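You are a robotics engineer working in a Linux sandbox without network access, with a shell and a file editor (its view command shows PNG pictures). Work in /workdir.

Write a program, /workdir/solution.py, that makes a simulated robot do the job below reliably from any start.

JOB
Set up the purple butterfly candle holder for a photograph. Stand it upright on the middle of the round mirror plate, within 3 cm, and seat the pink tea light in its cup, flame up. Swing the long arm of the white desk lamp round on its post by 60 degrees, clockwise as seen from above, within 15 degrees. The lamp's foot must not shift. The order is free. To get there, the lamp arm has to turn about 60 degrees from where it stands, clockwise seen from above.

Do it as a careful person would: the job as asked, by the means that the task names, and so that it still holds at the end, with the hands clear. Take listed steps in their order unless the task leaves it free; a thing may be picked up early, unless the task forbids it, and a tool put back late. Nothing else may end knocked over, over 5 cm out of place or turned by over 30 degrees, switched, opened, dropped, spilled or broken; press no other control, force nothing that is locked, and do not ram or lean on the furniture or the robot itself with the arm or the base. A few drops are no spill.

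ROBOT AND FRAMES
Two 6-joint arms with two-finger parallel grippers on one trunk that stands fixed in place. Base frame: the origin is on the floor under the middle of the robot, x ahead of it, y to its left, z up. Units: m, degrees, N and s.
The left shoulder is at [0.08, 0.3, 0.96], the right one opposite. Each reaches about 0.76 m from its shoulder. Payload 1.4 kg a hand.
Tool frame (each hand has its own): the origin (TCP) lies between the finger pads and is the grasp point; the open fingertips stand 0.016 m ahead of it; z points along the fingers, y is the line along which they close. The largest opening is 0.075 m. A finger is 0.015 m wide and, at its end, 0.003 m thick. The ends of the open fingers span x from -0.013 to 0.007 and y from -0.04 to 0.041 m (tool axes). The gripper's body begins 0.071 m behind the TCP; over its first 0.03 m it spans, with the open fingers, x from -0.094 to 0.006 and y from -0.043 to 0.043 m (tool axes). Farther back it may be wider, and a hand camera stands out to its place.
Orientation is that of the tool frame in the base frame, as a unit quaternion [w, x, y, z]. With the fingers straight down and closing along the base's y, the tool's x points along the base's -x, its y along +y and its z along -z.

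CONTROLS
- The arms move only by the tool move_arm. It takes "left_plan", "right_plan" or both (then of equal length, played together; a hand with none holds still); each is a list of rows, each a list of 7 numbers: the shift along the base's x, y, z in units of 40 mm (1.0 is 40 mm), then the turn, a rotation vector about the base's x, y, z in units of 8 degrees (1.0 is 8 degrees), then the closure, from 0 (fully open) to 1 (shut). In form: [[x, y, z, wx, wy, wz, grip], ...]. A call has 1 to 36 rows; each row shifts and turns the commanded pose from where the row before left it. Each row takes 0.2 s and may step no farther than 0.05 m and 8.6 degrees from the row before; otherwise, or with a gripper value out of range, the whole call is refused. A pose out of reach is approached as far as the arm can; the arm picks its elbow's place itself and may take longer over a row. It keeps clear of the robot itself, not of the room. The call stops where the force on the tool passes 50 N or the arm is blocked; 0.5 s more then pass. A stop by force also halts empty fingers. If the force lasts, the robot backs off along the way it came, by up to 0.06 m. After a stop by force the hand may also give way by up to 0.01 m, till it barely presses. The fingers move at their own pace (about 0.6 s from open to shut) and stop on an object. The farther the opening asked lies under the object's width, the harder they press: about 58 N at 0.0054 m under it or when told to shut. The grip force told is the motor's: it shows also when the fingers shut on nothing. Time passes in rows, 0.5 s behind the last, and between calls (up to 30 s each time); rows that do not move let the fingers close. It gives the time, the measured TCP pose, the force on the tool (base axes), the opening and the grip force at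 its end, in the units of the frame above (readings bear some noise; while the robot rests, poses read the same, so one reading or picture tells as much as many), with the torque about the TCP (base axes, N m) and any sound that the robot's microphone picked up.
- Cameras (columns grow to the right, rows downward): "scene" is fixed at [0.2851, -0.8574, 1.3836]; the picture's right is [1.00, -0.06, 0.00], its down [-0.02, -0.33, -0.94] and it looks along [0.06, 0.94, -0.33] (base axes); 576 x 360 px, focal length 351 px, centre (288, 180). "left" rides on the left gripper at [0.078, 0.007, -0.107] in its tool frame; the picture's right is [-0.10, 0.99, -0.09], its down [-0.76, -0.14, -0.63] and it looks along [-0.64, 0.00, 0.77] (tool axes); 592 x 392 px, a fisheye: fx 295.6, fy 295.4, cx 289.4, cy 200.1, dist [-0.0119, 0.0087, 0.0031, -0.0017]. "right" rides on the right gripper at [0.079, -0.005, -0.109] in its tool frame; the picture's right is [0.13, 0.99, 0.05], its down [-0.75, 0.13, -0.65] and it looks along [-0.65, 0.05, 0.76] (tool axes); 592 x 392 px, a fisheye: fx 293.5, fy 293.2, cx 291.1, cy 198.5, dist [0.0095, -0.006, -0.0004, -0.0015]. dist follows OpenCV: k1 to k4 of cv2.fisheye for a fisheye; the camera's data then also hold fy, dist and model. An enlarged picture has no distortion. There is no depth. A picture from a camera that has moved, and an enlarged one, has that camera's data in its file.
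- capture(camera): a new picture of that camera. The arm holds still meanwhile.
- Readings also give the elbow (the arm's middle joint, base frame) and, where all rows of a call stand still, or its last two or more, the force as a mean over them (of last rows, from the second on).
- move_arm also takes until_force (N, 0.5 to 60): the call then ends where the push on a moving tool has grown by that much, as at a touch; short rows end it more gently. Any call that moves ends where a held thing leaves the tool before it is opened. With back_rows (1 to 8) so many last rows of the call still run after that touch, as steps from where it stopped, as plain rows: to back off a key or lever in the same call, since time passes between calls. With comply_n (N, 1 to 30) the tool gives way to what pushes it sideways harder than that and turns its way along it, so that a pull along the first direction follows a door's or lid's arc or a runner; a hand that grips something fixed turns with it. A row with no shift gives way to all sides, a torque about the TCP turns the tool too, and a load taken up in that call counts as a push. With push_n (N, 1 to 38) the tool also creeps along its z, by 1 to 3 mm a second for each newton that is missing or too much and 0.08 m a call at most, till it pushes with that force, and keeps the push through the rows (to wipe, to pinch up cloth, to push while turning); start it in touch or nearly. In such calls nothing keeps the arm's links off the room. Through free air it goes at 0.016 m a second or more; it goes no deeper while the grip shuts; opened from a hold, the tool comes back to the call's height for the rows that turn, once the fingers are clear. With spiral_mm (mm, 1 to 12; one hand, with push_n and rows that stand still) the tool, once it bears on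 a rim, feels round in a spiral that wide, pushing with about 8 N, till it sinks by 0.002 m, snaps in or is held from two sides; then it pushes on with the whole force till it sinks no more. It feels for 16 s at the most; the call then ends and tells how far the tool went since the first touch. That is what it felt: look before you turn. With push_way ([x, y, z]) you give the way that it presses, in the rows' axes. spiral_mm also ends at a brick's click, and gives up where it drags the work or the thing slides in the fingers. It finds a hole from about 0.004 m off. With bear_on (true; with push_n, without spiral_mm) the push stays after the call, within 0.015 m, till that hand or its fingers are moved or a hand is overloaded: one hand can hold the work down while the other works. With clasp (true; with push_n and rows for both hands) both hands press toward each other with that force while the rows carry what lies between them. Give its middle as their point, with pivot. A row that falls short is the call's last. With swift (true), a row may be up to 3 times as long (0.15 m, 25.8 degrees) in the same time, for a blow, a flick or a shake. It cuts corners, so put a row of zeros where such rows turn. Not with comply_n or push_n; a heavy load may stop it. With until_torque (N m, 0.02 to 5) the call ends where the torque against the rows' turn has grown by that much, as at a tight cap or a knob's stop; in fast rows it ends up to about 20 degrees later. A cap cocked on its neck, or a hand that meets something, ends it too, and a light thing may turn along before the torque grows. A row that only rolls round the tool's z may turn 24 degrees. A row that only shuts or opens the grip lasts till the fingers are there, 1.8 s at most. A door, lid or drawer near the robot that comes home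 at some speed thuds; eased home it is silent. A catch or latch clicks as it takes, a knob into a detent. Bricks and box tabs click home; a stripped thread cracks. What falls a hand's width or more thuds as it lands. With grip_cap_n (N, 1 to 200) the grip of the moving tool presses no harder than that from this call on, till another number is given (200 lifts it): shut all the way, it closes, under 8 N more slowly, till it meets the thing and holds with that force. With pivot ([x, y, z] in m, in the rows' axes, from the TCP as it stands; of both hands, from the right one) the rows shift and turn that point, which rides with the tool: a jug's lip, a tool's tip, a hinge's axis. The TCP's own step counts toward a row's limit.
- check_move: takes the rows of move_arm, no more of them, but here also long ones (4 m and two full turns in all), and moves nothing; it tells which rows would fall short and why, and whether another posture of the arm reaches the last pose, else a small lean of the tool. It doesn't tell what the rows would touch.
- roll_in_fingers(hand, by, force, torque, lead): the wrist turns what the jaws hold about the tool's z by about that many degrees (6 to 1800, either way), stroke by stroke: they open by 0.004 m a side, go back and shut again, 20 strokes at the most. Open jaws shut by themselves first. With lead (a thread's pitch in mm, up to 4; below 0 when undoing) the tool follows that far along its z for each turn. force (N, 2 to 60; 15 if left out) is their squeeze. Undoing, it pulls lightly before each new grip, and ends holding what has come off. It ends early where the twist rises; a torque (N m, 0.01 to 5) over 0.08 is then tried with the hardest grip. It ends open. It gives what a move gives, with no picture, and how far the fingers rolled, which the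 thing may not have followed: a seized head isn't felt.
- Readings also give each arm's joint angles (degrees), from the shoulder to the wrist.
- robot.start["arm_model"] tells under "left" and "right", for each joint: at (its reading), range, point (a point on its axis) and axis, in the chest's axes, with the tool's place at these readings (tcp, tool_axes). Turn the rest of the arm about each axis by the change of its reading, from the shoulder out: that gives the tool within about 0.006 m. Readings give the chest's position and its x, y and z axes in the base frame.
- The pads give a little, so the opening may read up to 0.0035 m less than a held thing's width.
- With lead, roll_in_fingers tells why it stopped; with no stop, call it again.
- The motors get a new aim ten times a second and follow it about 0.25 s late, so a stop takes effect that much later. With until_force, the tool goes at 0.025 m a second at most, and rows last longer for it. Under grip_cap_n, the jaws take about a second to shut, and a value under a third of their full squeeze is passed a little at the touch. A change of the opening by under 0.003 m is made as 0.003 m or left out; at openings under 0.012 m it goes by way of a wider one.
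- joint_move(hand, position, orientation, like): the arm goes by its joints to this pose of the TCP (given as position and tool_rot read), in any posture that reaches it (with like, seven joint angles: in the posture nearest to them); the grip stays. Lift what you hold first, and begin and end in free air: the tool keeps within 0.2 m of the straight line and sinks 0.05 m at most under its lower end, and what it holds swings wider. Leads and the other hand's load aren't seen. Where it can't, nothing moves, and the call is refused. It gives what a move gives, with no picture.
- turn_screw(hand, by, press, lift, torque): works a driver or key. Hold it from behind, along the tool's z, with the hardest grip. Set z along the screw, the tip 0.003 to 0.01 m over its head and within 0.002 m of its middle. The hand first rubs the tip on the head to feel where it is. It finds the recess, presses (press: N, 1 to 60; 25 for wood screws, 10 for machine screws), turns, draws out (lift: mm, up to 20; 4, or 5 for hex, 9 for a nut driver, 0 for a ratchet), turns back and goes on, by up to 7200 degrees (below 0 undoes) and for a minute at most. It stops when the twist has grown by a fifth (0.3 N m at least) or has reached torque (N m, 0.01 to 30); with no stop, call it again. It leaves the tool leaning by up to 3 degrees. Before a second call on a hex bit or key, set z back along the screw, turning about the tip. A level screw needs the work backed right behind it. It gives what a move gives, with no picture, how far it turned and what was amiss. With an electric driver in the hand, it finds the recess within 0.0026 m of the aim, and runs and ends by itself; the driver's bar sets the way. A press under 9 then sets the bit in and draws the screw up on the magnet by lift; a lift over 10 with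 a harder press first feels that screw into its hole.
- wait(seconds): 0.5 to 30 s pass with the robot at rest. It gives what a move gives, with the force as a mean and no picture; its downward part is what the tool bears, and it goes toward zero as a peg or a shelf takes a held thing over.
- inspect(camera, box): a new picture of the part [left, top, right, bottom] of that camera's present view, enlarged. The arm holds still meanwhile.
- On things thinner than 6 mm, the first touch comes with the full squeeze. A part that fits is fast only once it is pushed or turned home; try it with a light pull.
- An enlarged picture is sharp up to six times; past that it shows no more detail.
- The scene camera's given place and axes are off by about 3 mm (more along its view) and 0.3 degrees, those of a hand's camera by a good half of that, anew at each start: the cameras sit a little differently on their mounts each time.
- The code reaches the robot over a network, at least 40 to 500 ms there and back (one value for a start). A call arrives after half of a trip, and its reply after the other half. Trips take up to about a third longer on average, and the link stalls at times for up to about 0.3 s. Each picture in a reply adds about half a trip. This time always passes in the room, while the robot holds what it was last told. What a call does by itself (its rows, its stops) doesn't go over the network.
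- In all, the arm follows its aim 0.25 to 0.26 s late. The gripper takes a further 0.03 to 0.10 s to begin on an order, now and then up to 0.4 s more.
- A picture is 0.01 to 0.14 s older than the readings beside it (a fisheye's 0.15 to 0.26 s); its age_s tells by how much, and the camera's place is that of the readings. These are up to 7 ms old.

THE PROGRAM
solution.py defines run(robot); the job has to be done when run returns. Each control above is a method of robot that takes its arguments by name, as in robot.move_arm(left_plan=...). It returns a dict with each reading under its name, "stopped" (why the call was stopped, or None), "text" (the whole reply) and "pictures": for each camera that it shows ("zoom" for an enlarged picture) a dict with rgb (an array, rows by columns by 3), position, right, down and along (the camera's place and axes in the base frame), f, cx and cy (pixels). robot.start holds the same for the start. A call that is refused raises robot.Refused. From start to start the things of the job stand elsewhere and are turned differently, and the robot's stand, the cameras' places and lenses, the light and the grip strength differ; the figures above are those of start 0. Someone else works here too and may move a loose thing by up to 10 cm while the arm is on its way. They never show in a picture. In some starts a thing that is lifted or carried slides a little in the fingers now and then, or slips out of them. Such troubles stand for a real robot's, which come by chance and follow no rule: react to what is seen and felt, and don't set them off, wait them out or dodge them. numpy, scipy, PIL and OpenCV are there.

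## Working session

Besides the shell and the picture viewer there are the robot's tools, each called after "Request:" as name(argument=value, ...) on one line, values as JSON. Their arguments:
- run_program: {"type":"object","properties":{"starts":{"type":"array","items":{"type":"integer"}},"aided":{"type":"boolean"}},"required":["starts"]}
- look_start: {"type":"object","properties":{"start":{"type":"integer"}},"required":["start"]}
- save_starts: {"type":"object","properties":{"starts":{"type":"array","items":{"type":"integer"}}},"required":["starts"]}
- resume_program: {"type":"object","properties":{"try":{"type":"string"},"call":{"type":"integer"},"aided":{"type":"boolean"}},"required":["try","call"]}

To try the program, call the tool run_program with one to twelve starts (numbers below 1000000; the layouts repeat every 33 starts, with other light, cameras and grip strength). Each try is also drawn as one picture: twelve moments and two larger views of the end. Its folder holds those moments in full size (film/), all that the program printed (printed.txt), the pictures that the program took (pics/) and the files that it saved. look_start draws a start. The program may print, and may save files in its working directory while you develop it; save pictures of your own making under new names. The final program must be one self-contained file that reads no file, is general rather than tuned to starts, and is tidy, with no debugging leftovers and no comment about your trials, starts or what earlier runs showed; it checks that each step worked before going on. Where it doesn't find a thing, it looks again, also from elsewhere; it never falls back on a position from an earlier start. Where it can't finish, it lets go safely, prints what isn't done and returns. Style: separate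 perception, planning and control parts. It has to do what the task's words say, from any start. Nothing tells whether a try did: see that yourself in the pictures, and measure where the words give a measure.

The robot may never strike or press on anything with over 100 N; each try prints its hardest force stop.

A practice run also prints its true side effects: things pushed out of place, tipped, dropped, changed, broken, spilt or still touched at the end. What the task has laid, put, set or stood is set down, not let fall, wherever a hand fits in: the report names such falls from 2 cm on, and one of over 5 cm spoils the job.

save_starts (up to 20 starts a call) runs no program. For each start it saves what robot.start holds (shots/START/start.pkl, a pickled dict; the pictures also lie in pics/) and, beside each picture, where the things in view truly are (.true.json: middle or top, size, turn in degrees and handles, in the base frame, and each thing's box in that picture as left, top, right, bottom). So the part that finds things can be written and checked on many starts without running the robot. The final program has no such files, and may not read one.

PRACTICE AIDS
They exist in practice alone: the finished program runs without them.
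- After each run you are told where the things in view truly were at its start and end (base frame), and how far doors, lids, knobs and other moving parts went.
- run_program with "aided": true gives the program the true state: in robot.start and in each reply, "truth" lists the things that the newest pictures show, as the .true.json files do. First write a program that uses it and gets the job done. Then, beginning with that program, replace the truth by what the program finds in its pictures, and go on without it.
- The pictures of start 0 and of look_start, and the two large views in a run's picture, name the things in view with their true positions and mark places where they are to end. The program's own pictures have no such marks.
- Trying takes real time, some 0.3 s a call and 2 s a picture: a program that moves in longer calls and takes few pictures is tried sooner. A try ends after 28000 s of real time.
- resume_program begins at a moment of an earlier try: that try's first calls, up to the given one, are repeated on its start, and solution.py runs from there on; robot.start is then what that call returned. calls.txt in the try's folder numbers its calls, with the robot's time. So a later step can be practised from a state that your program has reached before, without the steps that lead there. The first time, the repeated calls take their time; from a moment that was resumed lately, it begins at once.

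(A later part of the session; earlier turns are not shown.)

```bash
cd /workdir; cat > dev/summ.py <<'E'
import json,glob,pickle,os
import numpy as np
for s in sorted(int(x) for x in os.listdir('shots')):
    T={}
    for c in ['scene','left','right']:
        for t in json.load(open(f'shots/{s}/pics/000_{c}.true.json'))['things']:
            T.setdefault(t['name'],t)
    d=pickle.load(open(f'shots/{s}/start.pkl','rb'))
    g=lambda n,k: T[n][k] if n in T else None
    L=T.get('lamp arm')
    ang=None
    if L: ang=round(np.degrees(np.arctan2(L['handles'][0][1]-L['pivot'][1],L['handles'][0][0]-L['pivot'][0])))%360
    print(s,'cam',d['pictures']['scene']['position'].round(2),'H',g('plain butterfly candle holder','centre'),g('plain butterfly candle holder','yaw'),g('plain butterfly candle holder','tilt'),'M',g('mirror candle plate','top'),'T',g('pink battery tea light','centre'),g('pink battery tea light','tilt'),'L',g('lamp arm','pivot'),ang,g('lamp arm','now'))
E
python3 dev/summ.py
python3 - <<'E'
from PIL import Image
import os
for k in range(3):
    W=Image.new('RGB',(576*3,360*4))
    for i in range(12):
        s=k*12+i
        W.paste(Image.open(f'/workdir/shots/{s}/pics/000_scene.png'),(576*(i%3),360*(i//3)))
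    W.save(f'/workdir/dev/scene{k}.png')
E
```

```text
0 cam [ 0.29 -0.86  1.38] H [0.249, -0.064, 0.812] -92.0 0 M [0.293, 0.089, 0.761] T [0.235, 0.336, 0.777] 0 L [0.872, 0.153, 1.17] 220 50.0
1 cam [0.2  1.2  1.37] H [0.374, -0.095, 0.818] -76.0 0 M [0.334, 0.031, 0.767] T [0.372, 0.256, 0.783] 0 L [0.87, 0.052, 1.176] 217 50.0
2 cam [0.98 0.69 1.25] H [0.356, -0.243, 0.815] -99.0 0 M [0.388, 0.13, 0.764] T [0.437, 0.251, 0.78] 0 L [0.944, -0.01, 1.173] 210 50.0
3 cam [ 1.18 -0.4   1.28] H [0.46, 0.102, 0.815] -58.0 0 M [0.29, 0.302, 0.764] T [0.212, 0.389, 0.78] 0 L [0.722, 0.602, 1.173] 255 50.0
4 cam [-0.   -1.11  1.52] H [0.416, -0.138, 0.822] -79.0 0 M [0.371, 0.011, 0.771] T [0.482, 0.201, 0.787] 0 L [0.92, -0.049, 1.18] 209 50.0
5 cam [ 0.13 -0.82  1.32] H [0.356, -0.222, 0.819] -75.0 0 M [0.318, 0.044, 0.768] T [0.389, 0.337, 0.784] 0 L [0.91, 0.049, 1.177] 216 50.0
6 cam [0.27 0.89 1.25] H [0.305, -0.256, 0.806] -87.0 0 M [0.339, 0.021, 0.755] T [0.381, 0.256, 0.771] 0 L [0.892, 0.084, 1.164] 220 50.0
7 cam [0.05 0.87 1.29] H [0.263, -0.187, 0.814] -88.0 0 M [0.348, -0.01, 0.764] T [0.345, 0.21, 0.779] 0 L [0.889, -0.055, 1.173] 211 50.0
8 cam [0.26 1.64 1.44] H [0.388, -0.08, 0.81] -87.0 0 M [0.255, -0.028, 0.76] T [0.243, 0.256, 0.775] 0 L [0.872, 0.095, 1.169] 218 50.0
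9 cam [ 0.17 -0.89  1.3 ] H [0.29, -0.258, 0.815] -96.0 0 M [0.284, -0.032, 0.764] T [0.339, 0.122, 0.78] 0 L [0.912, 0.011, 1.173] 216 50.0
10 cam [0.13 1.24 1.29] H [0.234, -0.216, 0.811] -104.0 0 M [0.241, 0.079, 0.76] T [0.409, 0.256, 0.775] 0 L [0.858, -0.006, 1.169] 210 50.0
11 cam [ 0.27 -0.9   1.36] H [0.309, -0.166, 0.813] -75.0 0 M [0.224, 0.031, 0.762] T [0.198, 0.205, 0.778] 0 L [0.845, -0.056, 1.171] 212 50.0
12 cam [0.25 0.89 1.36] H [0.341, -0.179, 0.806] -100.0 0 M [0.246, 0.026, 0.755] T [0.248, 0.215, 0.771] 0 L [0.846, 0.152, 1.164] 220 50.0
13 cam [-0.02  1.14  1.57] H [0.508, -0.21, 0.82] -65.0 0 M [0.293, 0.062, 0.77] T [0.317, 0.308, 0.785] 0 L [0.92, 0.069, 1.179] 220 50.0
14 cam [ 0.09 -0.85  1.42] H [0.318, -0.276, 0.821] -106.0 0 M [0.303, 0.002, 0.771] T [0.303, 0.174, 0.786] 0 L [0.934, -0.083, 1.179] 209 50.0
15 cam [-0.05  1.13  1.45] H [0.361, -0.212, 0.812] -84.0 0 M [0.311, -0.039, 0.761] T [0.365, 0.292, 0.777] 0 L [0.855, 0.093, 1.17] 219 50.0
16 cam [0.27 1.24 1.43] H [0.221, -0.1, 0.815] -79.0 0 M [0.26, 0.036, 0.764] T [0.306, 0.248, 0.78] 0 L [0.871, 0.029, 1.173] 217 50.0
17 cam [ 0.1  -0.81  1.37] H [0.33, -0.212, 0.811] -79.0 0 M [0.307, 0.005, 0.761] T [0.314, 0.136, 0.776] 0 L [0.872, -0.003, 1.17] 211 50.0
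18 cam [-0.39  1.38  1.41] H [0.494, -0.238, 0.812] -83.0 0 M [0.396, -0.026, 0.762] T [0.419, 0.232, 0.777] 0 L [0.931, -0.04, 1.171] 211 50.0
19 cam [0.22 1.21 1.35] H [0.442, -0.253, 0.821] -105.0 0 M [0.323, -0.03, 0.77] T [0.305, 0.183, 0.786] 0 L [0.91, 0.007, 1.179] 214 50.0
20 cam [0.19 1.14 1.61] H [0.276, -0.21, 0.816] -101.0 0 M [0.295, 0.023, 0.765] T [0.323, 0.28, 0.78] 0 L [0.856, 0.014, 1.174] 213 50.0
21 cam [0.02 1.2  1.29] H [0.362, -0.256, 0.814] -104.0 0 M [0.332, -0.015, 0.764] T [0.375, 0.322, 0.779] 0 L [0.894, 0.045, 1.173] 218 50.0
22 cam [0.23 1.15 1.59] H [0.346, -0.233, 0.82] -98.0 0 M [0.33, 0.012, 0.769] T [0.394, 0.162, 0.785] 0 L [0.883, -0.009, 1.178] 213 50.0
23 cam [0.29 0.88 1.44] H [0.252, -0.103, 0.824] -77.0 0 M [0.289, 0.067, 0.773] T [0.299, 0.282, 0.788] 0 L [0.881, 0.055, 1.182] 219 50.0
24 cam [0.18 0.91 1.27] H [0.281, -0.038, 0.813] -69.0 0 M [0.225, 0.124, 0.763] T [0.248, 0.284, 0.778] 0 L [0.847, 0.161, 1.172] 221 50.0
25 cam [ 0.34 -0.87  1.41] H [0.247, -0.254, 0.813] -96.0 0 M [0.327, -0.057, 0.763] T [0.22, 0.028, 0.778] 0 L [0.845, -0.036, 1.171] 212 50.0
26 cam [ 0.04 -0.85  1.29] H [0.254, -0.141, 0.806] -70.0 0 M [0.354, 0.034, 0.756] T [0.365, 0.148, 0.771] 0 L [0.914, 0.041, 1.165] 215 50.0
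27 cam [ 0.01 -0.87  1.24] H [0.232, -0.182, 0.805] -103.0 0 M [0.275, 0.014, 0.754] T [0.416, 0.138, 0.77] 0 L [0.87, -0.064, 1.163] 211 50.0
28 cam [0.06 0.78 1.39] H [0.373, -0.11, 0.808] -97.0 0 M [0.358, 0.025, 0.757] T [0.404, 0.231, 0.773] 0 L [0.94, 0.091, 1.166] 219 50.0
29 cam [ 0.91 -0.75  1.37] H [0.49, -0.262, 0.817] -109.0 0 M [0.361, 0.065, 0.766] T [0.295, 0.237, 0.782] 0 L [0.933, -0.024, 1.175] 214 50.0
30 cam [0.18 1.19 1.28] H [0.41, -0.247, 0.823] -79.0 0 M [0.382, 0.08, 0.773] T [0.317, 0.243, 0.788] 0 L [0.907, -0.015, 1.182] 209 50.0
31 cam [ 0.14 -0.9   1.22] H [0.229, -0.159, 0.807] -96.0 0 M [0.3, -0.003, 0.757] T [0.379, 0.194, 0.772] 0 L [0.853, -0.045, 1.166] 211 50.0
32 cam [0.3  0.9  1.24] H [0.248, -0.172, 0.809] -102.0 0 M [0.32, -0.01, 0.759] T [0.369, 0.156, 0.774] 0 L [0.858, 0.072, 1.168] 218 50.0
33 cam [0.1  1.22 1.54] H [0.249, -0.064, 0.812] -92.0 0 M [0.293, 0.089, 0.761] T [0.235, 0.336, 0.777] 0 L [0.872, 0.153, 1.17] 220 50.0
34 cam [ 0.83 -0.73  1.37] H [0.374, -0.095, 0.818] -76.0 0 M [0.334, 0.031, 0.767] T [0.372, 0.256, 0.783] 0 L [0.87, 0.052, 1.176] 217 50.0
35 cam [-0.07  1.11  1.32] H [0.356, -0.243, 0.815] -99.0 0 M [0.388, 0.13, 0.764] T [0.437, 0.251, 0.78] 0 L [0.944, -0.01, 1.173] 210 50.0
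36 cam [ 0.88 -0.62  1.42] H [0.46, 0.102, 0.815] -58.0 0 M [0.29, 0.302, 0.764] T [0.212, 0.389, 0.78] 0 L [0.722, 0.602, 1.173] 255 50.0
66 cam [ 0.19 -0.87  1.3 ] H [0.249, -0.064, 0.812] -92.0 0 M [0.293, 0.089, 0.761] T [0.235, 0.336, 0.777] 0 L [0.872, 0.153, 1.17] 220 50.0
99 cam [ 0.36 -0.86  1.38] H [0.249, -0.064, 0.812] -92.0 0 M [0.293, 0.089, 0.761] T [0.235, 0.336, 0.777] 0 L [0.872, 0.153, 1.17] 220 50.0
```

View /workdir/dev/scene0.png

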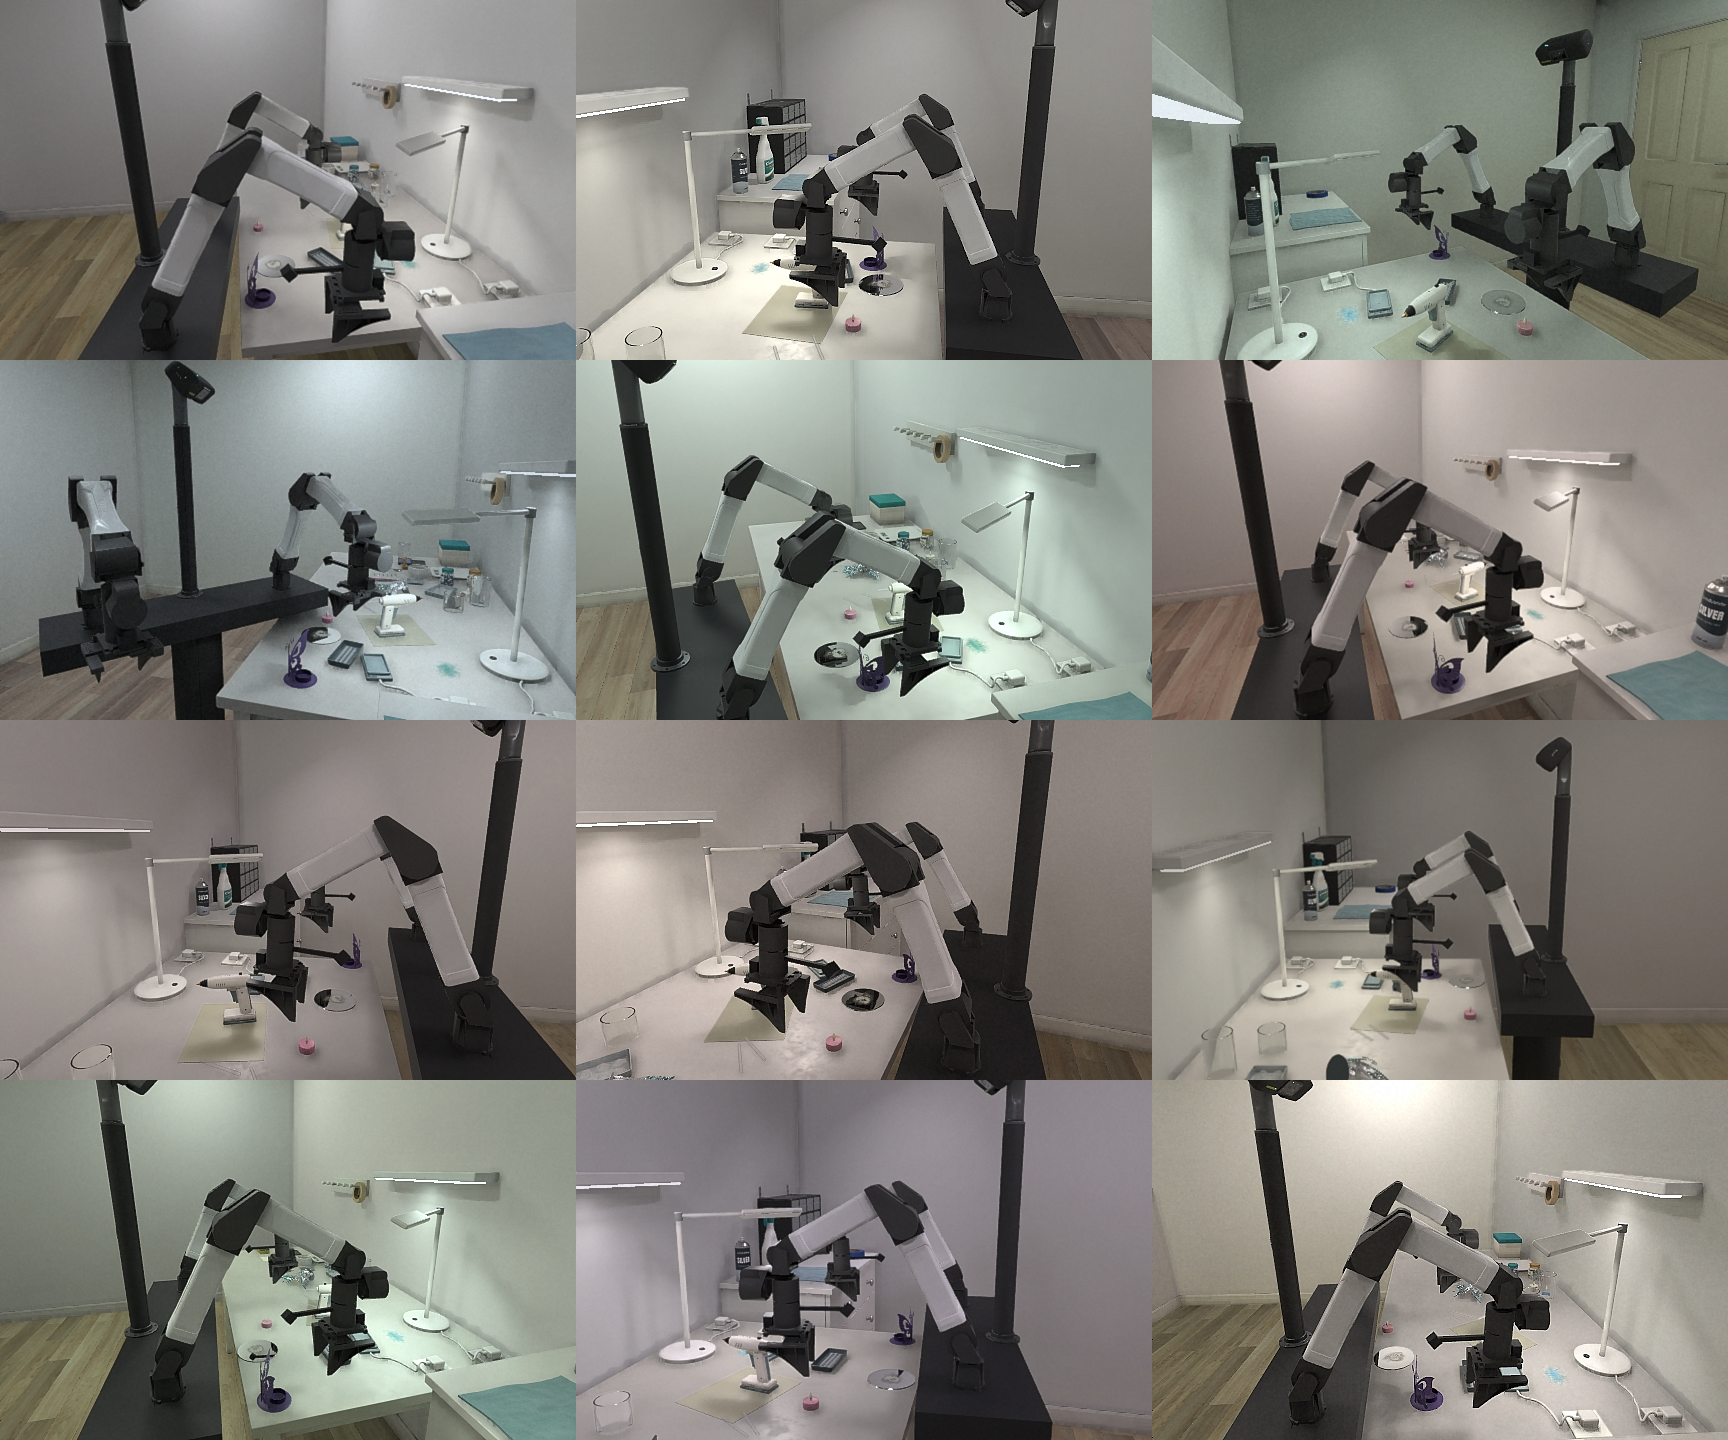

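```bash
cd /workdir; cat > solution.py <<'E'
import numpy as np, pickle
def run(robot):
    st=robot.start
    T={t['name']:t for t in (st['truth']['things'] if isinstance(st['truth'],dict) else st['truth'])}
    print(st['truth'])
    sc=st['pictures']['scene']
    def proj(p):
        d=np.array(p)-sc['position']; z=d@sc['along']
        return sc['cx']+sc['f']*(d@sc['right'])/z, sc['cy']+sc['f']*(d@sc['down'])/z
    r=robot.move_arm(left_plan=[[0,0,1,0,0,0,0]]*3,right_plan=[[0,0,1,0,0,0,0]]*3)
    print(r['text']); print(r.keys(), r['pictures'].keys())
    for n,w in (('plain butterfly candle holder',48),('pink battery tea light',48),('mirror candle plate',48),('lamp arm',90)):
        t=T[n]; u,v=proj(t.get('centre',t.get('top')))
        r=robot.inspect(camera='scene',box=[int(max(0,u-w)),int(max(0,v-w*.75)),int(min(575,u+w)),int(min(359,v+w*.75))])
        print(r['text']); print({k:(v if k!='rgb' else v.shape) for k,v in r['pictures']['zoom'].items()})
    r=robot.capture(camera='right'); print(r['text'], r.keys())
    r=robot.inspect(camera='right',box=[150,50,450,250]); print({k:(v if k!='rgb' else v.shape) for k,v in r['pictures']['zoom'].items()})
    r=robot.check_move(right_plan=[[5,0,0,0,0,0,0],[10,0,0,0,0,0,0]]); print(r)
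    r=robot.wait(seconds=0.5); print(r['text'])
E
```

```text
(no output)
```

Request:
run_program(starts=[3], aided=true)

```text
start 3: the program ran to its end; ended at 3 s after 9 calls; force stops 0; side effects: none; picture: runs/003_start3/film.png
truly, at the start (base frame, m): plain butterfly candle holder middle [0.46, 0.102, 0.815], turned -58.0 degrees; mirror candle plate top [0.29, 0.302, 0.764], turned -119.0 degrees; pink battery tea light middle [0.212, 0.389, 0.78], turned -99.0 degrees; plain holder cup top [0.467, 0.107, 0.765], turned -50.0 degrees; lamp arm middle [0.666, 0.385, 1.173], turned to 50.0 degrees (shut -60.0, open 60.0); hot glue stick middle [0.426, 0.268, 0.767], turned -61.0 degrees; glue stick tray middle [0.437, 0.274, 0.77], turned -61.0 degrees; hot glue stick middle [0.438, 0.272, 0.767], turned -61.0 degrees; hot glue stick middle [0.45, 0.276, 0.767], turned -61.0 degrees; hot glue stick middle [0.391, 0.463, 0.874], turned 67.0 degrees; mirror candle plate middle [0.29, 0.302, 0.763], turned -119.0 degrees; glue gun charger middle [0.532, 0.293, 0.772], turned -37.0 degrees; glue gun switch middle [0.399, 0.482, 0.894], slid to 0.0 (shut 0.0, open 0.007); cordless glue gun middle [0.414, 0.517, 0.827], turned 67.0 degrees; silicone glue mat middle [0.379, 0.527, 0.762], turned -31.0 degrees; glue gun charger cord middle [0.667, 0.268, 0.77]
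truly, at the end (base frame, m): plain butterfly candle holder middle [0.46, 0.102, 0.815], turned -58.0 degrees; mirror candle plate top [0.29, 0.302, 0.764], turned -119.0 degrees; pink battery tea light middle [0.212, 0.389, 0.78], turned -99.0 degrees; plain holder cup top [0.467, 0.107, 0.765], turned -50.0 degrees; lamp arm middle [0.666, 0.385, 1.173], turned to 50.0 degrees (shut -60.0, open 60.0); hot glue stick middle [0.391, 0.463, 0.874], turned 67.0 degrees; glue gun switch middle [0.399, 0.482, 0.894], slid to 0.0 (shut 0.0, open 0.007); hot glue stick middle [0.426, 0.268, 0.767], turned -61.0 degrees; hot glue stick middle [0.438, 0.272, 0.767], turned -61.0 degrees; glue stick tray middle [0.437, 0.274, 0.77], turned -61.0 degrees; hot glue stick middle [0.45, 0.276, 0.767], turned -61.0 degrees; cordless glue gun middle [0.414, 0.517, 0.827], turned 67.0 degrees; mirror candle plate middle [0.29, 0.302, 0.763], turned -119.0 degrees; glue gun charger middle [0.532, 0.293, 0.772], turned -37.0 degrees; silicone glue mat middle [0.379, 0.527, 0.762], turned -31.0 degrees; glue gun charger cord middle [0.667, 0.268, 0.77]
truly, parts that move: lamp arm turns from -60 (shut) to 60 (open) degrees: 50 at the start, 50 to 50 on the way, 50 at the end; glue gun switch slides from 0 (shut) to 7 (open) mm: 0 at the start, 0 to 0 on the way, 0 at the end
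0]}, {'name': 'hot glue stick', 'centre': [0.391, 0.463, 0.874], 'size': [0.1, 0.007, 0.007], 'yaw': 67.0, 'tilt': 0, 'foot_top_z': [0.871, 0.877]}, {'name': 'glue gun switch', 'centre': [0.399, 0.482, 0.894], 'handles': [[0.399, 0.482, 0.896]], 'moves': 'slides', 'axis': [0.39, 0.92, 0.0], 'now': 0.0, 'shut_open': [0.0, 0.007]}, {'name': 'hot glue stick', 'centre': [0.426, 0.268, 0.767], 'size': [0.1, 0.007, 0.007], 'yaw': -61.0, 'tilt': 0, 'foot_top_z': [0.763, 0.77]}, {'name': 'hot glue stick', 'centre': [0.438, 0.272, 0.767], 'size': [0.1, 0.007, 0.007], 'yaw': -61.0, 'tilt': 0, 'foot_top_z': [0.763, 0.77]}, {'name': 'glue stick tray', 'centre': [0.437, 0.274, 0.77], 'size': [0.135, 0.062, 0.018], 'yaw': -61.0, 'tilt': 0, 'foot_top_z': [0.761, 0.779]}, {'name': 'hot glue stick', 'centre': [0.45, 0.276, 0.767], 'size': [0.1, 0.007, 0.007], 'yaw': -61.0, 'tilt': 0, 'foot_top_z': [0.763, 0.77]}, {'name': 'cordless glue gun', 'centre': [0.414, 0.517, 0.827], 'size': [0.152, 0.046, 0.128], 'yaw': 67.0, 'tilt': 0, 'foot_top_z': [0.763, 0.891]}, {'name': 'mirror candle plate', 'centre': [0.29, 0.302, 0.763], 'size': [0.127, 0.127, 0.003], 'yaw': -119.0, 'tilt': 0, 'foot_top_z': [0.761, 0.764]}, {'name': 'glue gun charger', 'centre': [0.532, 0.293, 0.772], 'size': [0.118, 0.066, 0.021], 'yaw': -37.0, 'tilt': 0, 'foot_top_z': [0.761, 0.782]}, {'name': 'silicone glue mat', 'centre': [0.379, 0.527, 0.762], 'size': [0.24, 0.19, 0.001], 'yaw': -31.0, 'tilt': 0, 'foot_top_z': [0.761, 0.763]}, {'name': 'glue gun charger cord', 'centre': [0.667, 0.268, 0.77], 'corners': [[0.738, 0.285, 0.784], [0.58, 0.256, 0.767], [0.58, 0.256, 0.767], [0.72, 0.261, 0.774]], 'top_z': 0.791}], 'pictures': {}}
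clock: 3.4
left_position: [0.3971, 0.2995, 1.004]
left_tool_rot: [0.001, -0.001, 1.0, -0.003]
left_contact_force: [-1.5, 0.9, -2.3]
left_mean force: [-2.25, 0.61, -2.16]
left_wrist_torque: [0.02, -0.05, -0.02]
left_width: 0.075
left_grasp_force: 0.0
left_joint angles: [-0.2, 25.2, 0.0, 68.1, 86.5, 89.6, -0.1]
left_elbow: [0.1919, 0.3, 1.1989]
right_position: [0.3974, -0.2986, 1.0042]
right_tool_rot: [0.002, -0.004, 1.0, 0.0]
right_contact_force: [-3.0, -0.4, -2.2]
right_mean force: [-2.98, -0.13, -1.84]
right_wrist_torque: [0.03, -0.04, 0.0]
right_width: 0.075
right_grasp_force: 0.0
right_joint angles: [0.3, 25.3, 0.0, 68.0, 86.6, 90.0, -0.2]
right_elbow: [0.1929, -0.2991, 1.199]
chest position: [0.0, -0.0001, 0.96]
chest axes: [[1.0, 0.0, 0.0], [0.0, 1.0, 0.0], [0.0, 0.0, 1.0]]
```

```bash
cd /workdir; ls runs/003_start3 runs/003_start3/pics runs/003_start3/film; cat runs/003_start3/calls.txt; grep -v -E "^(left_|right_|chest|clock)" runs/003_start3/printed.txt | cut -c1-900 | tail -n +2
```

```text
runs/003_start3:
calls.txt
film
film.png
pics
printed.txt
solution.py

runs/003_start3/film:
00_0s.png
01_0s.png
02_0s.png
03_0s.png
04_0s.png
05_0s.png
06_3s.png
07_3s.png
08_3s.png
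09_3s.png
10_3s.png
11_3s.png

runs/003_start3/pics:
000_left.json
000_left.png
000_right.json
000_right.png
000_scene.json
000_scene.png
002_zoom.json
002_zoom.png
003_zoom.json
003_zoom.png
004_zoom.json
004_zoom.png
005_zoom.json
005_zoom.png
006_right.json
006_right.png
007_zoom.json
007_zoom.png
1 1.2 s move_arm
2 1.3 s inspect
3 1.4 s inspect
4 1.6 s inspect
5 1.8 s inspect
6 1.9 s capture
7 2.1 s inspect
8 2.3 s check_move
9 3.4 s wait
left joints allow a turn about the tool's z of: [120.0, -120.0]
right joints allow a turn about the tool's z of: [120.0, -120.0]
dict_keys(['stopped', 'text', 'clock', 'left_position', 'left_tool_rot', 'left_contact_force', 'left_wrist_torque', 'left_width', 'left_grasp_force', 'left_joint angles', 'left_elbow', 'right_position', 'right_tool_rot', 'right_contact_force', 'right_wrist_torque', 'right_width', 'right_grasp_force', 'right_joint angles', 'right_elbow', "left joints allow a turn about the tool's z of", "right joints allow a turn about the tool's z of", 'chest position', 'chest axes', 'truth', 'pictures']) dict_keys([])
5.00 times; it has an f, cx and cy of its own
{'position': array([ 1.1784, -0.4029,  1.2848]), 'right': array([0.5462, 0.8377, 0.    ]), 'down': array([ 0.1577, -0.1028, -0.9821]), 'along': array([-0.8227,  0.5364, -0.1883]), 'f': 1915.7, 'cx': 228.0, 'cy': -415.0, 'age_s': 0.046, 'rgb': (360, 576, 3)}
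5.00 times; it has an f, cx and cy of its own
{'position': array([ 1.1784, -0.4029,  1.2848]), 'right': array([0.5462, 0.8377, 0.    ]), 'down': array([ 0.1577, -0.1028, -0.9821]), 'along': array([-0.8227,  0.5364, -0.1883]), 'f': 1915.7, 'cx': 93.0, 'cy': -200.0, 'age_s': 0.05, 'rgb': (360, 576, 3)}
5.00 times; it has an f, cx and cy of its own
{'position': array([ 1.1784, -0.4029,  1.2848]), 'right': array([0.5462, 0.8377, 0.    ]), 'down': array([ 0.1577, -0.1028, -0.9821]), 'along': array([-0.8227,  0.5364, -0.1883]), 'f': 1915.7, 'cx': 123.0, 'cy': -295.0, 'age_s': 0.031, 'rgb': (360, 576, 3)}
2.67 times; it has an f, cx and cy of its own
{'position': array([ 1.1784, -0.4029,  1.2848]), 'right': array([0.5462, 0.8377, 0.    ]), 'down': array([ 0.1577, -0.1028, -0.9821]), 'along': array([-0.8227,  0.5364, -0.1883]), 'f': 1021.7, 'cx': -160.0, 'cy': 242.7, 'age_s': 0.048, 'rgb': (360, 576, 3)}
taken dict_keys(['stopped', 'text', 'taken', 'truth', 'pictures'])
{'position': array([ 0.3197, -0.3099,  1.1151]), 'right': array([-0.0405,  0.999 ,  0.0184]), 'down': array([0.766 , 0.0193, 0.6426]), 'along': array([ 0.6416,  0.0401, -0.7661]), 'f': 448.9, 'cx': 281.3, 'cy': 395.6, 'age_s': 0.25, 'rgb': (592, 592, 3)}
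{'stopped': None, 'text': 'right hand would fall short: row 1, 2 (row 1: joint 4 at its end (1 is at the shoulder); short by 0.189 m and 0.0 degrees; no clear posture reaches the last pose from here)', 'right hand would fall short': 'row 1, 2 (row 1: joint 4 at its end (1 is at the shoulder); short by 0.189 m and 0.0 degrees; no clear posture reaches the last pose from here)', 'truth': [{'name': 'plain butterfly candle holder', 'centre': [0.46, 0.102, 0.815], 'size': [0.128, 0.085, 0.107], 'yaw': -58.0, 'tilt': 0, 'foot_top_z': [0.761, 0.869]}, {'name': 'mirror candle plate', 'top': [0.29, 0.302, 0.764], 'size': [0.088, 0.088], 'yaw': -119.0}, {'name': 'pink battery tea light', 'centre': [0.212, 0.389, 0.78], 'size': [0.038, 0.038, 0.037], 'yaw': -99.0, 'tilt': 0, 'foot_top_z': [0.761, 0.798]}, {'name': 'plain holder cup', 'top': [0.467, 0.107, 0.765], 'size': [0.04, 0.04], 'yaw': -50.0}
```

```bash
cd /workdir; cat > dev/mont.py <<'E'
import sys
from PIL import Image, ImageDraw
def mont(files,out,cols=2,scale=1.0):
    ims=[Image.open(f).convert('RGB') for f in files]
    ims=[i.resize((int(i.width*scale),int(i.height*scale)),Image.LANCZOS) for i in ims]
    w=max(i.width for i in ims);h=max(i.height for i in ims)
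    W=Image.new('RGB',(w*cols,h*((len(ims)+cols-1)//cols)))
    for k,i in enumerate(ims):
        ImageDraw.Draw(i).text((3,3),'/'.join(files[k].split('/')[-3:]),fill=(255,255,0))
        W.paste(i,(w*(k%cols),h*(k//cols)))
    W.save(out)
if __name__=='__main__':
    mont(sys.argv[4:],sys.argv[1],int(sys.argv[2]),float(sys.argv[3]))
E
python3 dev/mont.py dev/m.png 2 1.3 runs/003_start3/pics/00[2-5]_zoom.png
```

```text
(no output)
```

View /workdir/dev/m.png

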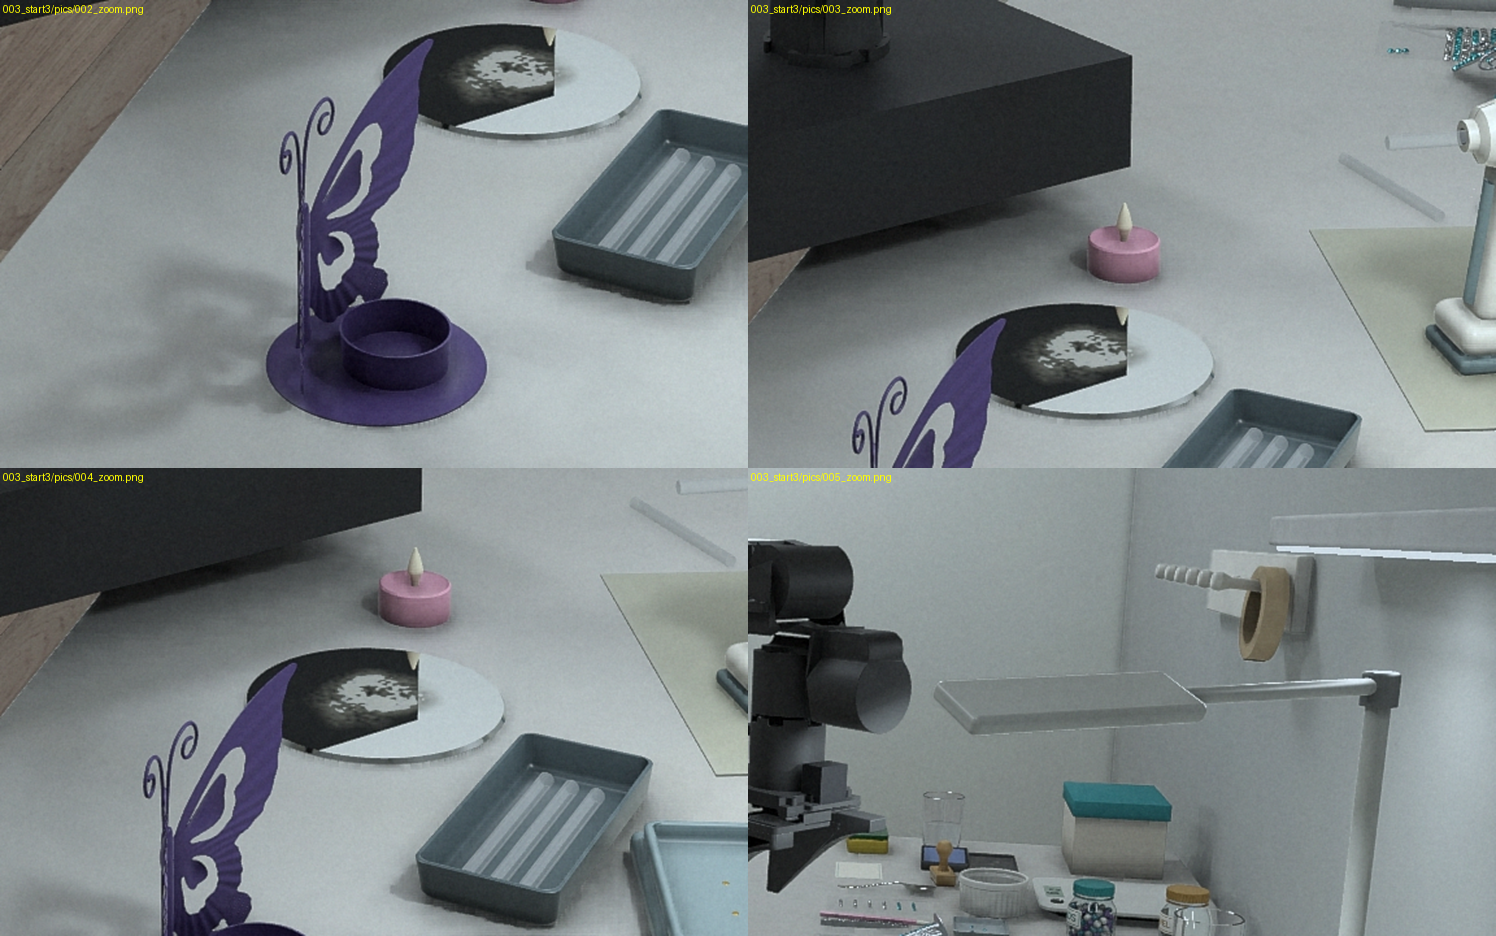

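```bash
cd /workdir; cat > dev/lib0.py <<'E'
import numpy as np, pickle, cv2
from scipy.spatial.transform import Rotation as Rot
def quatR(q): return Rot.from_quat([q[1],q[2],q[3],q[0]]).as_matrix()
def rv(v): return Rot.from_rotvec(np.radians(v)).as_matrix()
DOWN=np.diag([-1.,1,-1])
def tool(yaw=0,tilt=0,roll=0):
    "tilt>0: fingers point outwards (away from the camera side)"
    return rv([0,0,yaw])@rv([0,-tilt,0])@DOWN@rv([0,0,roll])
class Kin:
    def __init__(s,m,chest):
        idx=[0,1,3,4,5,6]
        s.idx=idx
        s.q0=np.array(m['at'])[idx]; s.rng=np.array(m['range'])[idx]
        s.pt=np.array(m['point'])[idx]+chest; ax=np.array(m['axis'])[idx]; s.ax=ax/np.linalg.norm(ax,axis=1)[:,None]
        s.tcp=np.array(m['tcp'])+chest; s.R=np.array(m['tool_axes']).T
    def fk(s,q,full=False):
        R=np.eye(3);t=np.zeros(3);P=[];A=[]
        for i in range(6):
            P.append(R@s.pt[i]+t);A.append(R@s.ax[i])
            Ri=rv(s.ax[i]*(q[i]-s.q0[i])); t=R@(s.pt[i]-Ri@s.pt[i])+t; R=R@Ri
        if full: return R@s.tcp+t,R@s.R,np.array(P),np.array(A)
        return R@s.tcp+t,R@s.R
    def ik(s,p,Rt,q=None):
        q=np.array(s.q0 if q is None else q,float)
        for it in range(60):
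            x,R,P,A=s.fk(q,True)
            e=np.r_[p-x,0.2*Rot.from_matrix(Rt@R.T).as_rotvec()]
            if np.linalg.norm(e)<1e-4: break
            J=np.vstack([np.cross(A,x-P).T,0.2*A.T])
            dq=np.degrees(J.T@np.linalg.solve(J@J.T+1e-4*np.eye(6),e))
            dq*=min(1,20/np.abs(dq).max())
            q=np.clip(q+dq,s.rng[:,0],s.rng[:,1])
        return q,np.linalg.norm(e)
class Bot:
    def __init__(s,robot):
        s.r=robot; s.last=robot.start; s.log=[]
        s.cmd={h:[np.array(s.last[h+'_position']),quatR(s.last[h+'_tool_rot'])] for h in('left','right')}
        s.grip={'left':0,'right':0}; s.truth={}
        s.upd(robot.start)
        if 'arm_model' in robot.start:
            s.kin={h:Kin(robot.start['arm_model'][h],np.array(robot.start['chest position'])) for h in s.cmd}
    def upd(s,r):
        if 'left_position' in r: s.last=r
        for t in r.get('truth',[]): s.truth.setdefault(t['name'],{}).update(t)
    def pose(s,h): return np.array(s.last[h+'_position']),quatR(s.last[h+'_tool_rot'])
    def go(s,h,p=None,R=None,grip=None,step=0.035,turn=8,quiet=False,**kw):
        p0,R0=s.cmd[h]; p=p0 if p is None else np.array(p,float); R=R0 if R is None else R
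        if grip is not None: s.grip[h]=grip
        w=np.degrees(Rot.from_matrix(R@R0.T).as_rotvec())
        n=int(max(1,np.ceil(np.linalg.norm(p-p0)/step),np.ceil(np.linalg.norm(w)/turn))); n=min(n,36)
        row=[float(x) for x in np.r_[(p-p0)/n/0.04,w/n/8,s.grip[h]]]
        r=s.r.move_arm(**{h+'_plan':[row]*n},**kw); s.upd(r); s.cmd[h]=[p,R]
        x,Rm=s.pose(h)
        if not quiet: print(h,'t',r['clock'],'cmd',p.round(4),'err mm',((x-p)*1000).round(1),'rot',np.degrees(Rot.from_matrix(Rm@R.T).as_rotvec()).round(1),'F',r[h+'_contact_force'],'w',r[h+'_width'],r[h+'_grasp_force'],'q',r[h+'_joint angles'],r['stopped'])
        return r
    def shot(s,cam,box=None,tag=''):
        r=s.r.capture(camera=cam) if box is None else s.r.inspect(camera=cam,box=[int(round(b)) for b in box])
        s.upd(r); pic=r['pictures'][cam if box is None else 'zoom']
        s.log.append(dict(cam=cam,tag=tag,box=box,pic=pic,read={k:v for k,v in s.last.items() if k not in('pictures','scene','left','right','text')},truth={k:dict(v) for k,v in s.truth.items()}))
        return pic
    def zoom(s,cam,pic,p,half,tag=''):
        u,v=project(pic,np.array([p]))[0]; H,W=pic['rgb'].shape[:2]
        hy=half*(H/W if cam=='scene' else 1)
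        u=np.clip(u,half,W-half); v=np.clip(v,hy,H-hy)
        return s.shot(cam,[u-half,v-hy,u+half,v+hy],tag)
    def save(s): pickle.dump(s.log,open('log.pkl','wb'))
def project(pic,P):
    d=(np.asarray(P)-pic['position'])@np.array([pic['right'],pic['down'],pic['along']]).T
    return projc(pic,d)
def projc(pic,d):
    if pic.get('model')=='fisheye':
        r=np.hypot(d[:,0],d[:,1])+1e-12; th=np.arctan2(r,d[:,2]); k=pic['dist']
        g=th*(1+k[0]*th**2+k[1]*th**4+k[2]*th**6+k[3]*th**8)/r
    else: g=1/d[:,2]
    return np.c_[pic['cx']+pic['f']*g*d[:,0],pic['cy']+pic.get('fy',pic['f'])*g*d[:,1]]
E
cat > dev/e1.py <<'E'
def run(robot):
    b=Bot(robot)
    try: main(b,robot)
    finally: b.save()
def main(b,robot):
    H=b.truth['plain butterfly candle holder']; c=np.array(H['centre']); z0=H['foot_top_z'][0]
    sc=robot.start['pictures']['scene']
    b.go('left',[0.35,0.35,0.98],tool(0,10)); b.go('right',[0.397,-0.3,0.98])
    for yaw,tilt,dz in ((0,0,0.17),(40,0,.15),(80,0,.15),(120,0,.15),(150,0,.15),(150,25,.15),(90,25,.15),(0,30,.15),(-50,0,.15),(-80,0,.15),(0,-20,0.14)):
        R=tool(yaw,tilt); cam=R@np.array([.079,0,-.109]); look=R@np.array([-.45,0,.89])
        tgt=np.r_[c[:2],z0+0.04]
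        # place the tool at height dz so that the camera looks at the holder
        lam=(tgt[2]-(z0+dz+cam[2]))/look[2]; p=tgt-lam*look-cam
        q,e=b.kin['right'].ik(p,R); print('ik',yaw,tilt,q.round(),round(e,4))
        if e>0.002: continue
        b.go('right',p,R); robot.wait(seconds=0.5)
        pic=b.shot('right',tag='h'); b.zoom('right',pic,tgt,110,'h')
        b.zoom('scene',sc,p+R@np.array([0,0,-.06]),80,'g')
E
cat dev/lib0.py dev/e1.py > solution.py
```

```text
(no output)
```

Request:
run_program(starts=[34], aided=true)

```text
start 34: the program ran to its end; ended at 49 s after 47 calls; force stops 0; side effects: none; picture: runs/004_start34/film.png
truly, at the start (base frame, m): plain butterfly candle holder middle [0.374, -0.095, 0.818], turned -76.0 degrees; mirror candle plate top [0.334, 0.031, 0.767], turned -31.0 degrees; pink battery tea light middle [0.372, 0.256, 0.783], turned 102.0 degrees; plain holder cup top [0.382, -0.093, 0.768], turned -68.0 degrees; lamp arm middle [0.69, -0.082, 1.176], turned to 50.0 degrees (shut -60.0, open 60.0); hot glue stick middle [0.431, 0.352, 0.769], turned 118.0 degrees; hot glue stick middle [0.468, 0.165, 0.877], turned 5.0 degrees; glue gun switch middle [0.488, 0.166, 0.897], slid to 0.0 (shut 0.0, open 0.007); glue gun trigger middle [0.508, 0.168, 0.842], slid to -0.0 (shut 0.0, open 0.008); cordless glue gun middle [0.526, 0.169, 0.83], turned 5.0 degrees; hot glue stick middle [0.503, 0.405, 0.768], turned 120.0 degrees; silicone glue mat middle [0.52, 0.205, 0.765], turned -93.0 degrees; mirror candle plate middle [0.334, 0.031, 0.766], turned -31.0 degrees; hot glue stick middle [0.445, -0.02, 0.77], turned -73.0 degrees; glue gun charger cord middle [0.644, -0.158, 0.773];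 hot glue stick middle [0.457, -0.019, 0.77], turned -73.0 degrees
truly, at the end (base frame, m): plain butterfly candle holder middle [0.374, -0.095, 0.818], turned -76.0 degrees; mirror candle plate top [0.334, 0.031, 0.767], turned -31.0 degrees; pink battery tea light middle [0.372, 0.256, 0.783], turned 102.0 degrees; plain holder cup top [0.382, -0.093, 0.768], turned -68.0 degrees; lamp arm middle [0.69, -0.082, 1.176], turned to 50.0 degrees (shut -60.0, open 60.0); hot glue stick middle [0.445, -0.02, 0.77], turned -73.0 degrees; mirror candle plate middle [0.334, 0.031, 0.766], turned -31.0 degrees; hot glue stick middle [0.457, -0.019, 0.77], turned -73.0 degrees; glue stick tray middle [0.458, -0.017, 0.773], turned -73.0 degrees; hot glue stick middle [0.47, -0.017, 0.77], turned -73.0 degrees; hot glue stick middle [0.431, 0.352, 0.769], turned 118.0 degrees; hot glue stick middle [0.468, 0.165, 0.877], turned 5.0 degrees; glue gun switch middle [0.488, 0.166, 0.897], slid to 0.0 (shut 0.0, open 0.007); glue gun charger middle [0.562, -0.048, 0.775], turned -65.0 degrees; hot glue stick middle [0.503, 0.405, 0.768], turned 120.0 degrees; glue gun trigger middle [0.508, 0.168, 0.842], slid to -0.0 (shut 0.0, open 0.008)
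truly, parts that move: lamp arm turns from -60 (shut) to 60 (open) degrees: 50 at the start, 50 to 50 on the way, 50 at the end; glue gun switch slides from 0 (shut) to 7 (open) mm: 0 at the start, 0 to 0 on the way, 0 at the end; glue gun trigger slides from 0 (shut) to 8 (open) mm: -0 at the start, -0 to -0 on the way, -0 at the end
left t 1.5 cmd [0.35 0.35 0.98] err mm [-1.3 -1.1 -3.7] rot [0.3 0.9 0.5] F [-0.1, -1.2, -3.8] w 0.075 0.1 q [-9.0, 5.6, 0.0, 98.7, 66.7, 88.9, -8.5] None
right t 2.9 cmd [ 0.397 -0.3    0.98 ] err mm [-1.1 -0.8 -6.3] rot [-0.1  0.9 -0. ] F [-2.9, -0.2, -3.1] w 0.075 0.0 q [0.1, 26.0, 0.0, 74.3, 81.6, 90.5, -0.2] None
ik 0 0 [33. 24. 86. 70. 90. 33.] 0.0
right t 5.2 cmd [ 0.3322 -0.095   0.934 ] err mm [-1.8 -2.  -0.4] rot [-0.3  0.5  0. ] F [0.7, 0.1, -0.6] w 0.075 0.1 q [32.8, 23.7, 0.0, 86.5, 70.4, 89.9, 32.8] None
ik 40 0 [33. 27. 87. 67. 90. -7.] 0.0
right t 9.9 cmd [ 0.3497 -0.1154  0.914 ] err mm [-0.2  0.3  3. ] rot [ 0.2 -0.4 -0.4] F [0.2, 0.2, 1.9] w 0.075 0.1 q [33.5, 26.1, 0.0, 86.6, 66.9, 90.2, -6.2] None
ik 80 0 [ 34.  26.  88.  66.  90. -46.] 0.0
right t 15.0 cmd [ 0.3685 -0.1262  0.914 ] err mm [ 0.  -1.  -0.8] rot [-0.3  0.  -0.6] F [3.6, 3.0, 0.8] w 0.075 0.0 q [34.4, 26.0, 0.0, 87.9, 66.4, 90.2, -45.2] None
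ik 120 0 [ 35.  24.  90.  66.  90. -85.] 0.0
right t 19.8 cmd [ 0.3899 -0.1225  0.914 ] err mm [ 0.9 -1.2 -3.7] rot [-0.4  0.5 -0.5] F [-1.2, 0.4, -1.3] w 0.075 0.1 q [34.8, 24.9, 0.0, 90.0, 65.6, 90.1, -84.7] None
ik 150 0 [  35.   23.   92.   65.   90. -115.] 0.0
right t 24.4 cmd [ 0.4015 -0.1109  0.914 ] err mm [ 1.5  0.3 -2.5] rot [-0.1  0.4 -0.3] F [4.4, 3.4, 2.0] w 0.075 0.1 q [34.7, 23.7, 0.0, 91.5, 65.3, 89.9, -115.0] None
ik 150 25 [  17.   51.   46.   88.   70. -118.] 0.0769
ik 90 25 [ 12.  11. 107.  56.  66. -76.] 0.0
right t 29.9 cmd [ 0.374  -0.2004  0.914 ] err mm [-0.7  0.9 -1.3] rot [-0.3  0.3  0.3] F [4.4, 1.3, -0.1] w 0.075 0.1 q [12.8, 11.1, 0.0, 107.1, 56.4, 65.9, -76.4] None
ik 0 30 [ 56.  -8. 128.  42. 114.  52.] 0.0001
right t 36.2 cmd [ 0.2447 -0.095   0.914 ] err mm [-2.3 -1.2 -0.5] rot [0.1 0.1 0.6] F [-0.9, -3.1, -1.5] w 0.075 0.0 q [55.9, -8.6, 0.0, 128.8, 41.7, 114.1, 51.4] None
ik -50 0 [31. 24. 90. 66. 90. 81.] 0.0001
right t 41.6 cmd [ 0.3536 -0.0707  0.914 ] err mm [-2.3 -1.2  1.5] rot [-0.2 -0.5  0.5] F [-1.7, -1.1, -0.5] w 0.075 0.0 q [31.5, 23.5, 0.0, 90.8, 65.4, 90.4, 81.0] None
ik -80 0 [ 31.  23.  92.  65.  90. 111.] 0.0
right t 46.2 cmd [ 0.3685 -0.0638  0.914 ] err mm [-0.1  1.2 -1.1] rot [-0.3  0.1  0.3] F [2.1, 0.6, 0.9] w 0.075 0.0 q [31.6, 23.4, 0.0, 91.5, 65.4, 90.2, 111.4] None
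ik 0 -20 [26. 57. 44. 88. 81. 25.] 0.0526
```

```bash
cd /workdir; ls runs/004_start34; cat > dev/show.py <<'E'
import sys,pickle,numpy as np
from PIL import Image, ImageDraw
def grid(ims,out,cols,scale=1.0,labels=None):
    ims=[Image.fromarray(np.ascontiguousarray(i)) for i in ims]
    ims=[i.resize((int(i.width*scale),int(i.height*scale)),Image.LANCZOS) for i in ims]
    w=max(i.width for i in ims);h=max(i.height for i in ims)
    W=Image.new('RGB',(w*cols,h*((len(ims)+cols-1)//cols)))
    for k,i in enumerate(ims):
        i=i.convert('RGB')
        ImageDraw.Draw(i).text((3,3),str(labels[k] if labels else k),fill=(255,255,0))
        W.paste(i,(w*(k%cols),h*(k//cols)))
    W.save(out)
if __name__=='__main__':
    L=pickle.load(open(sys.argv[1]+'/log.pkl','rb'))
    sel=[(i,e) for i,e in enumerate(L) if eval(sys.argv[2],dict(e,i=i))]
    grid([e['pic']['rgb'] for i,e in sel],'/workdir/dev/m.png' if len(sys.argv)<6 else sys.argv[5],int(sys.argv[3]),float(sys.argv[4]),[f"{i} {e['tag']}" for i,e in sel])
E
python3 dev/show.py runs/004_start34 "tag=='h' and box" 3 1; python3 dev/show.py runs/004_start34 "tag=='g'" 3 1 dev/m2.png
```

```text
calls.txt
film
film.png
log.pkl
pics
printed.txt
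solution.py
```

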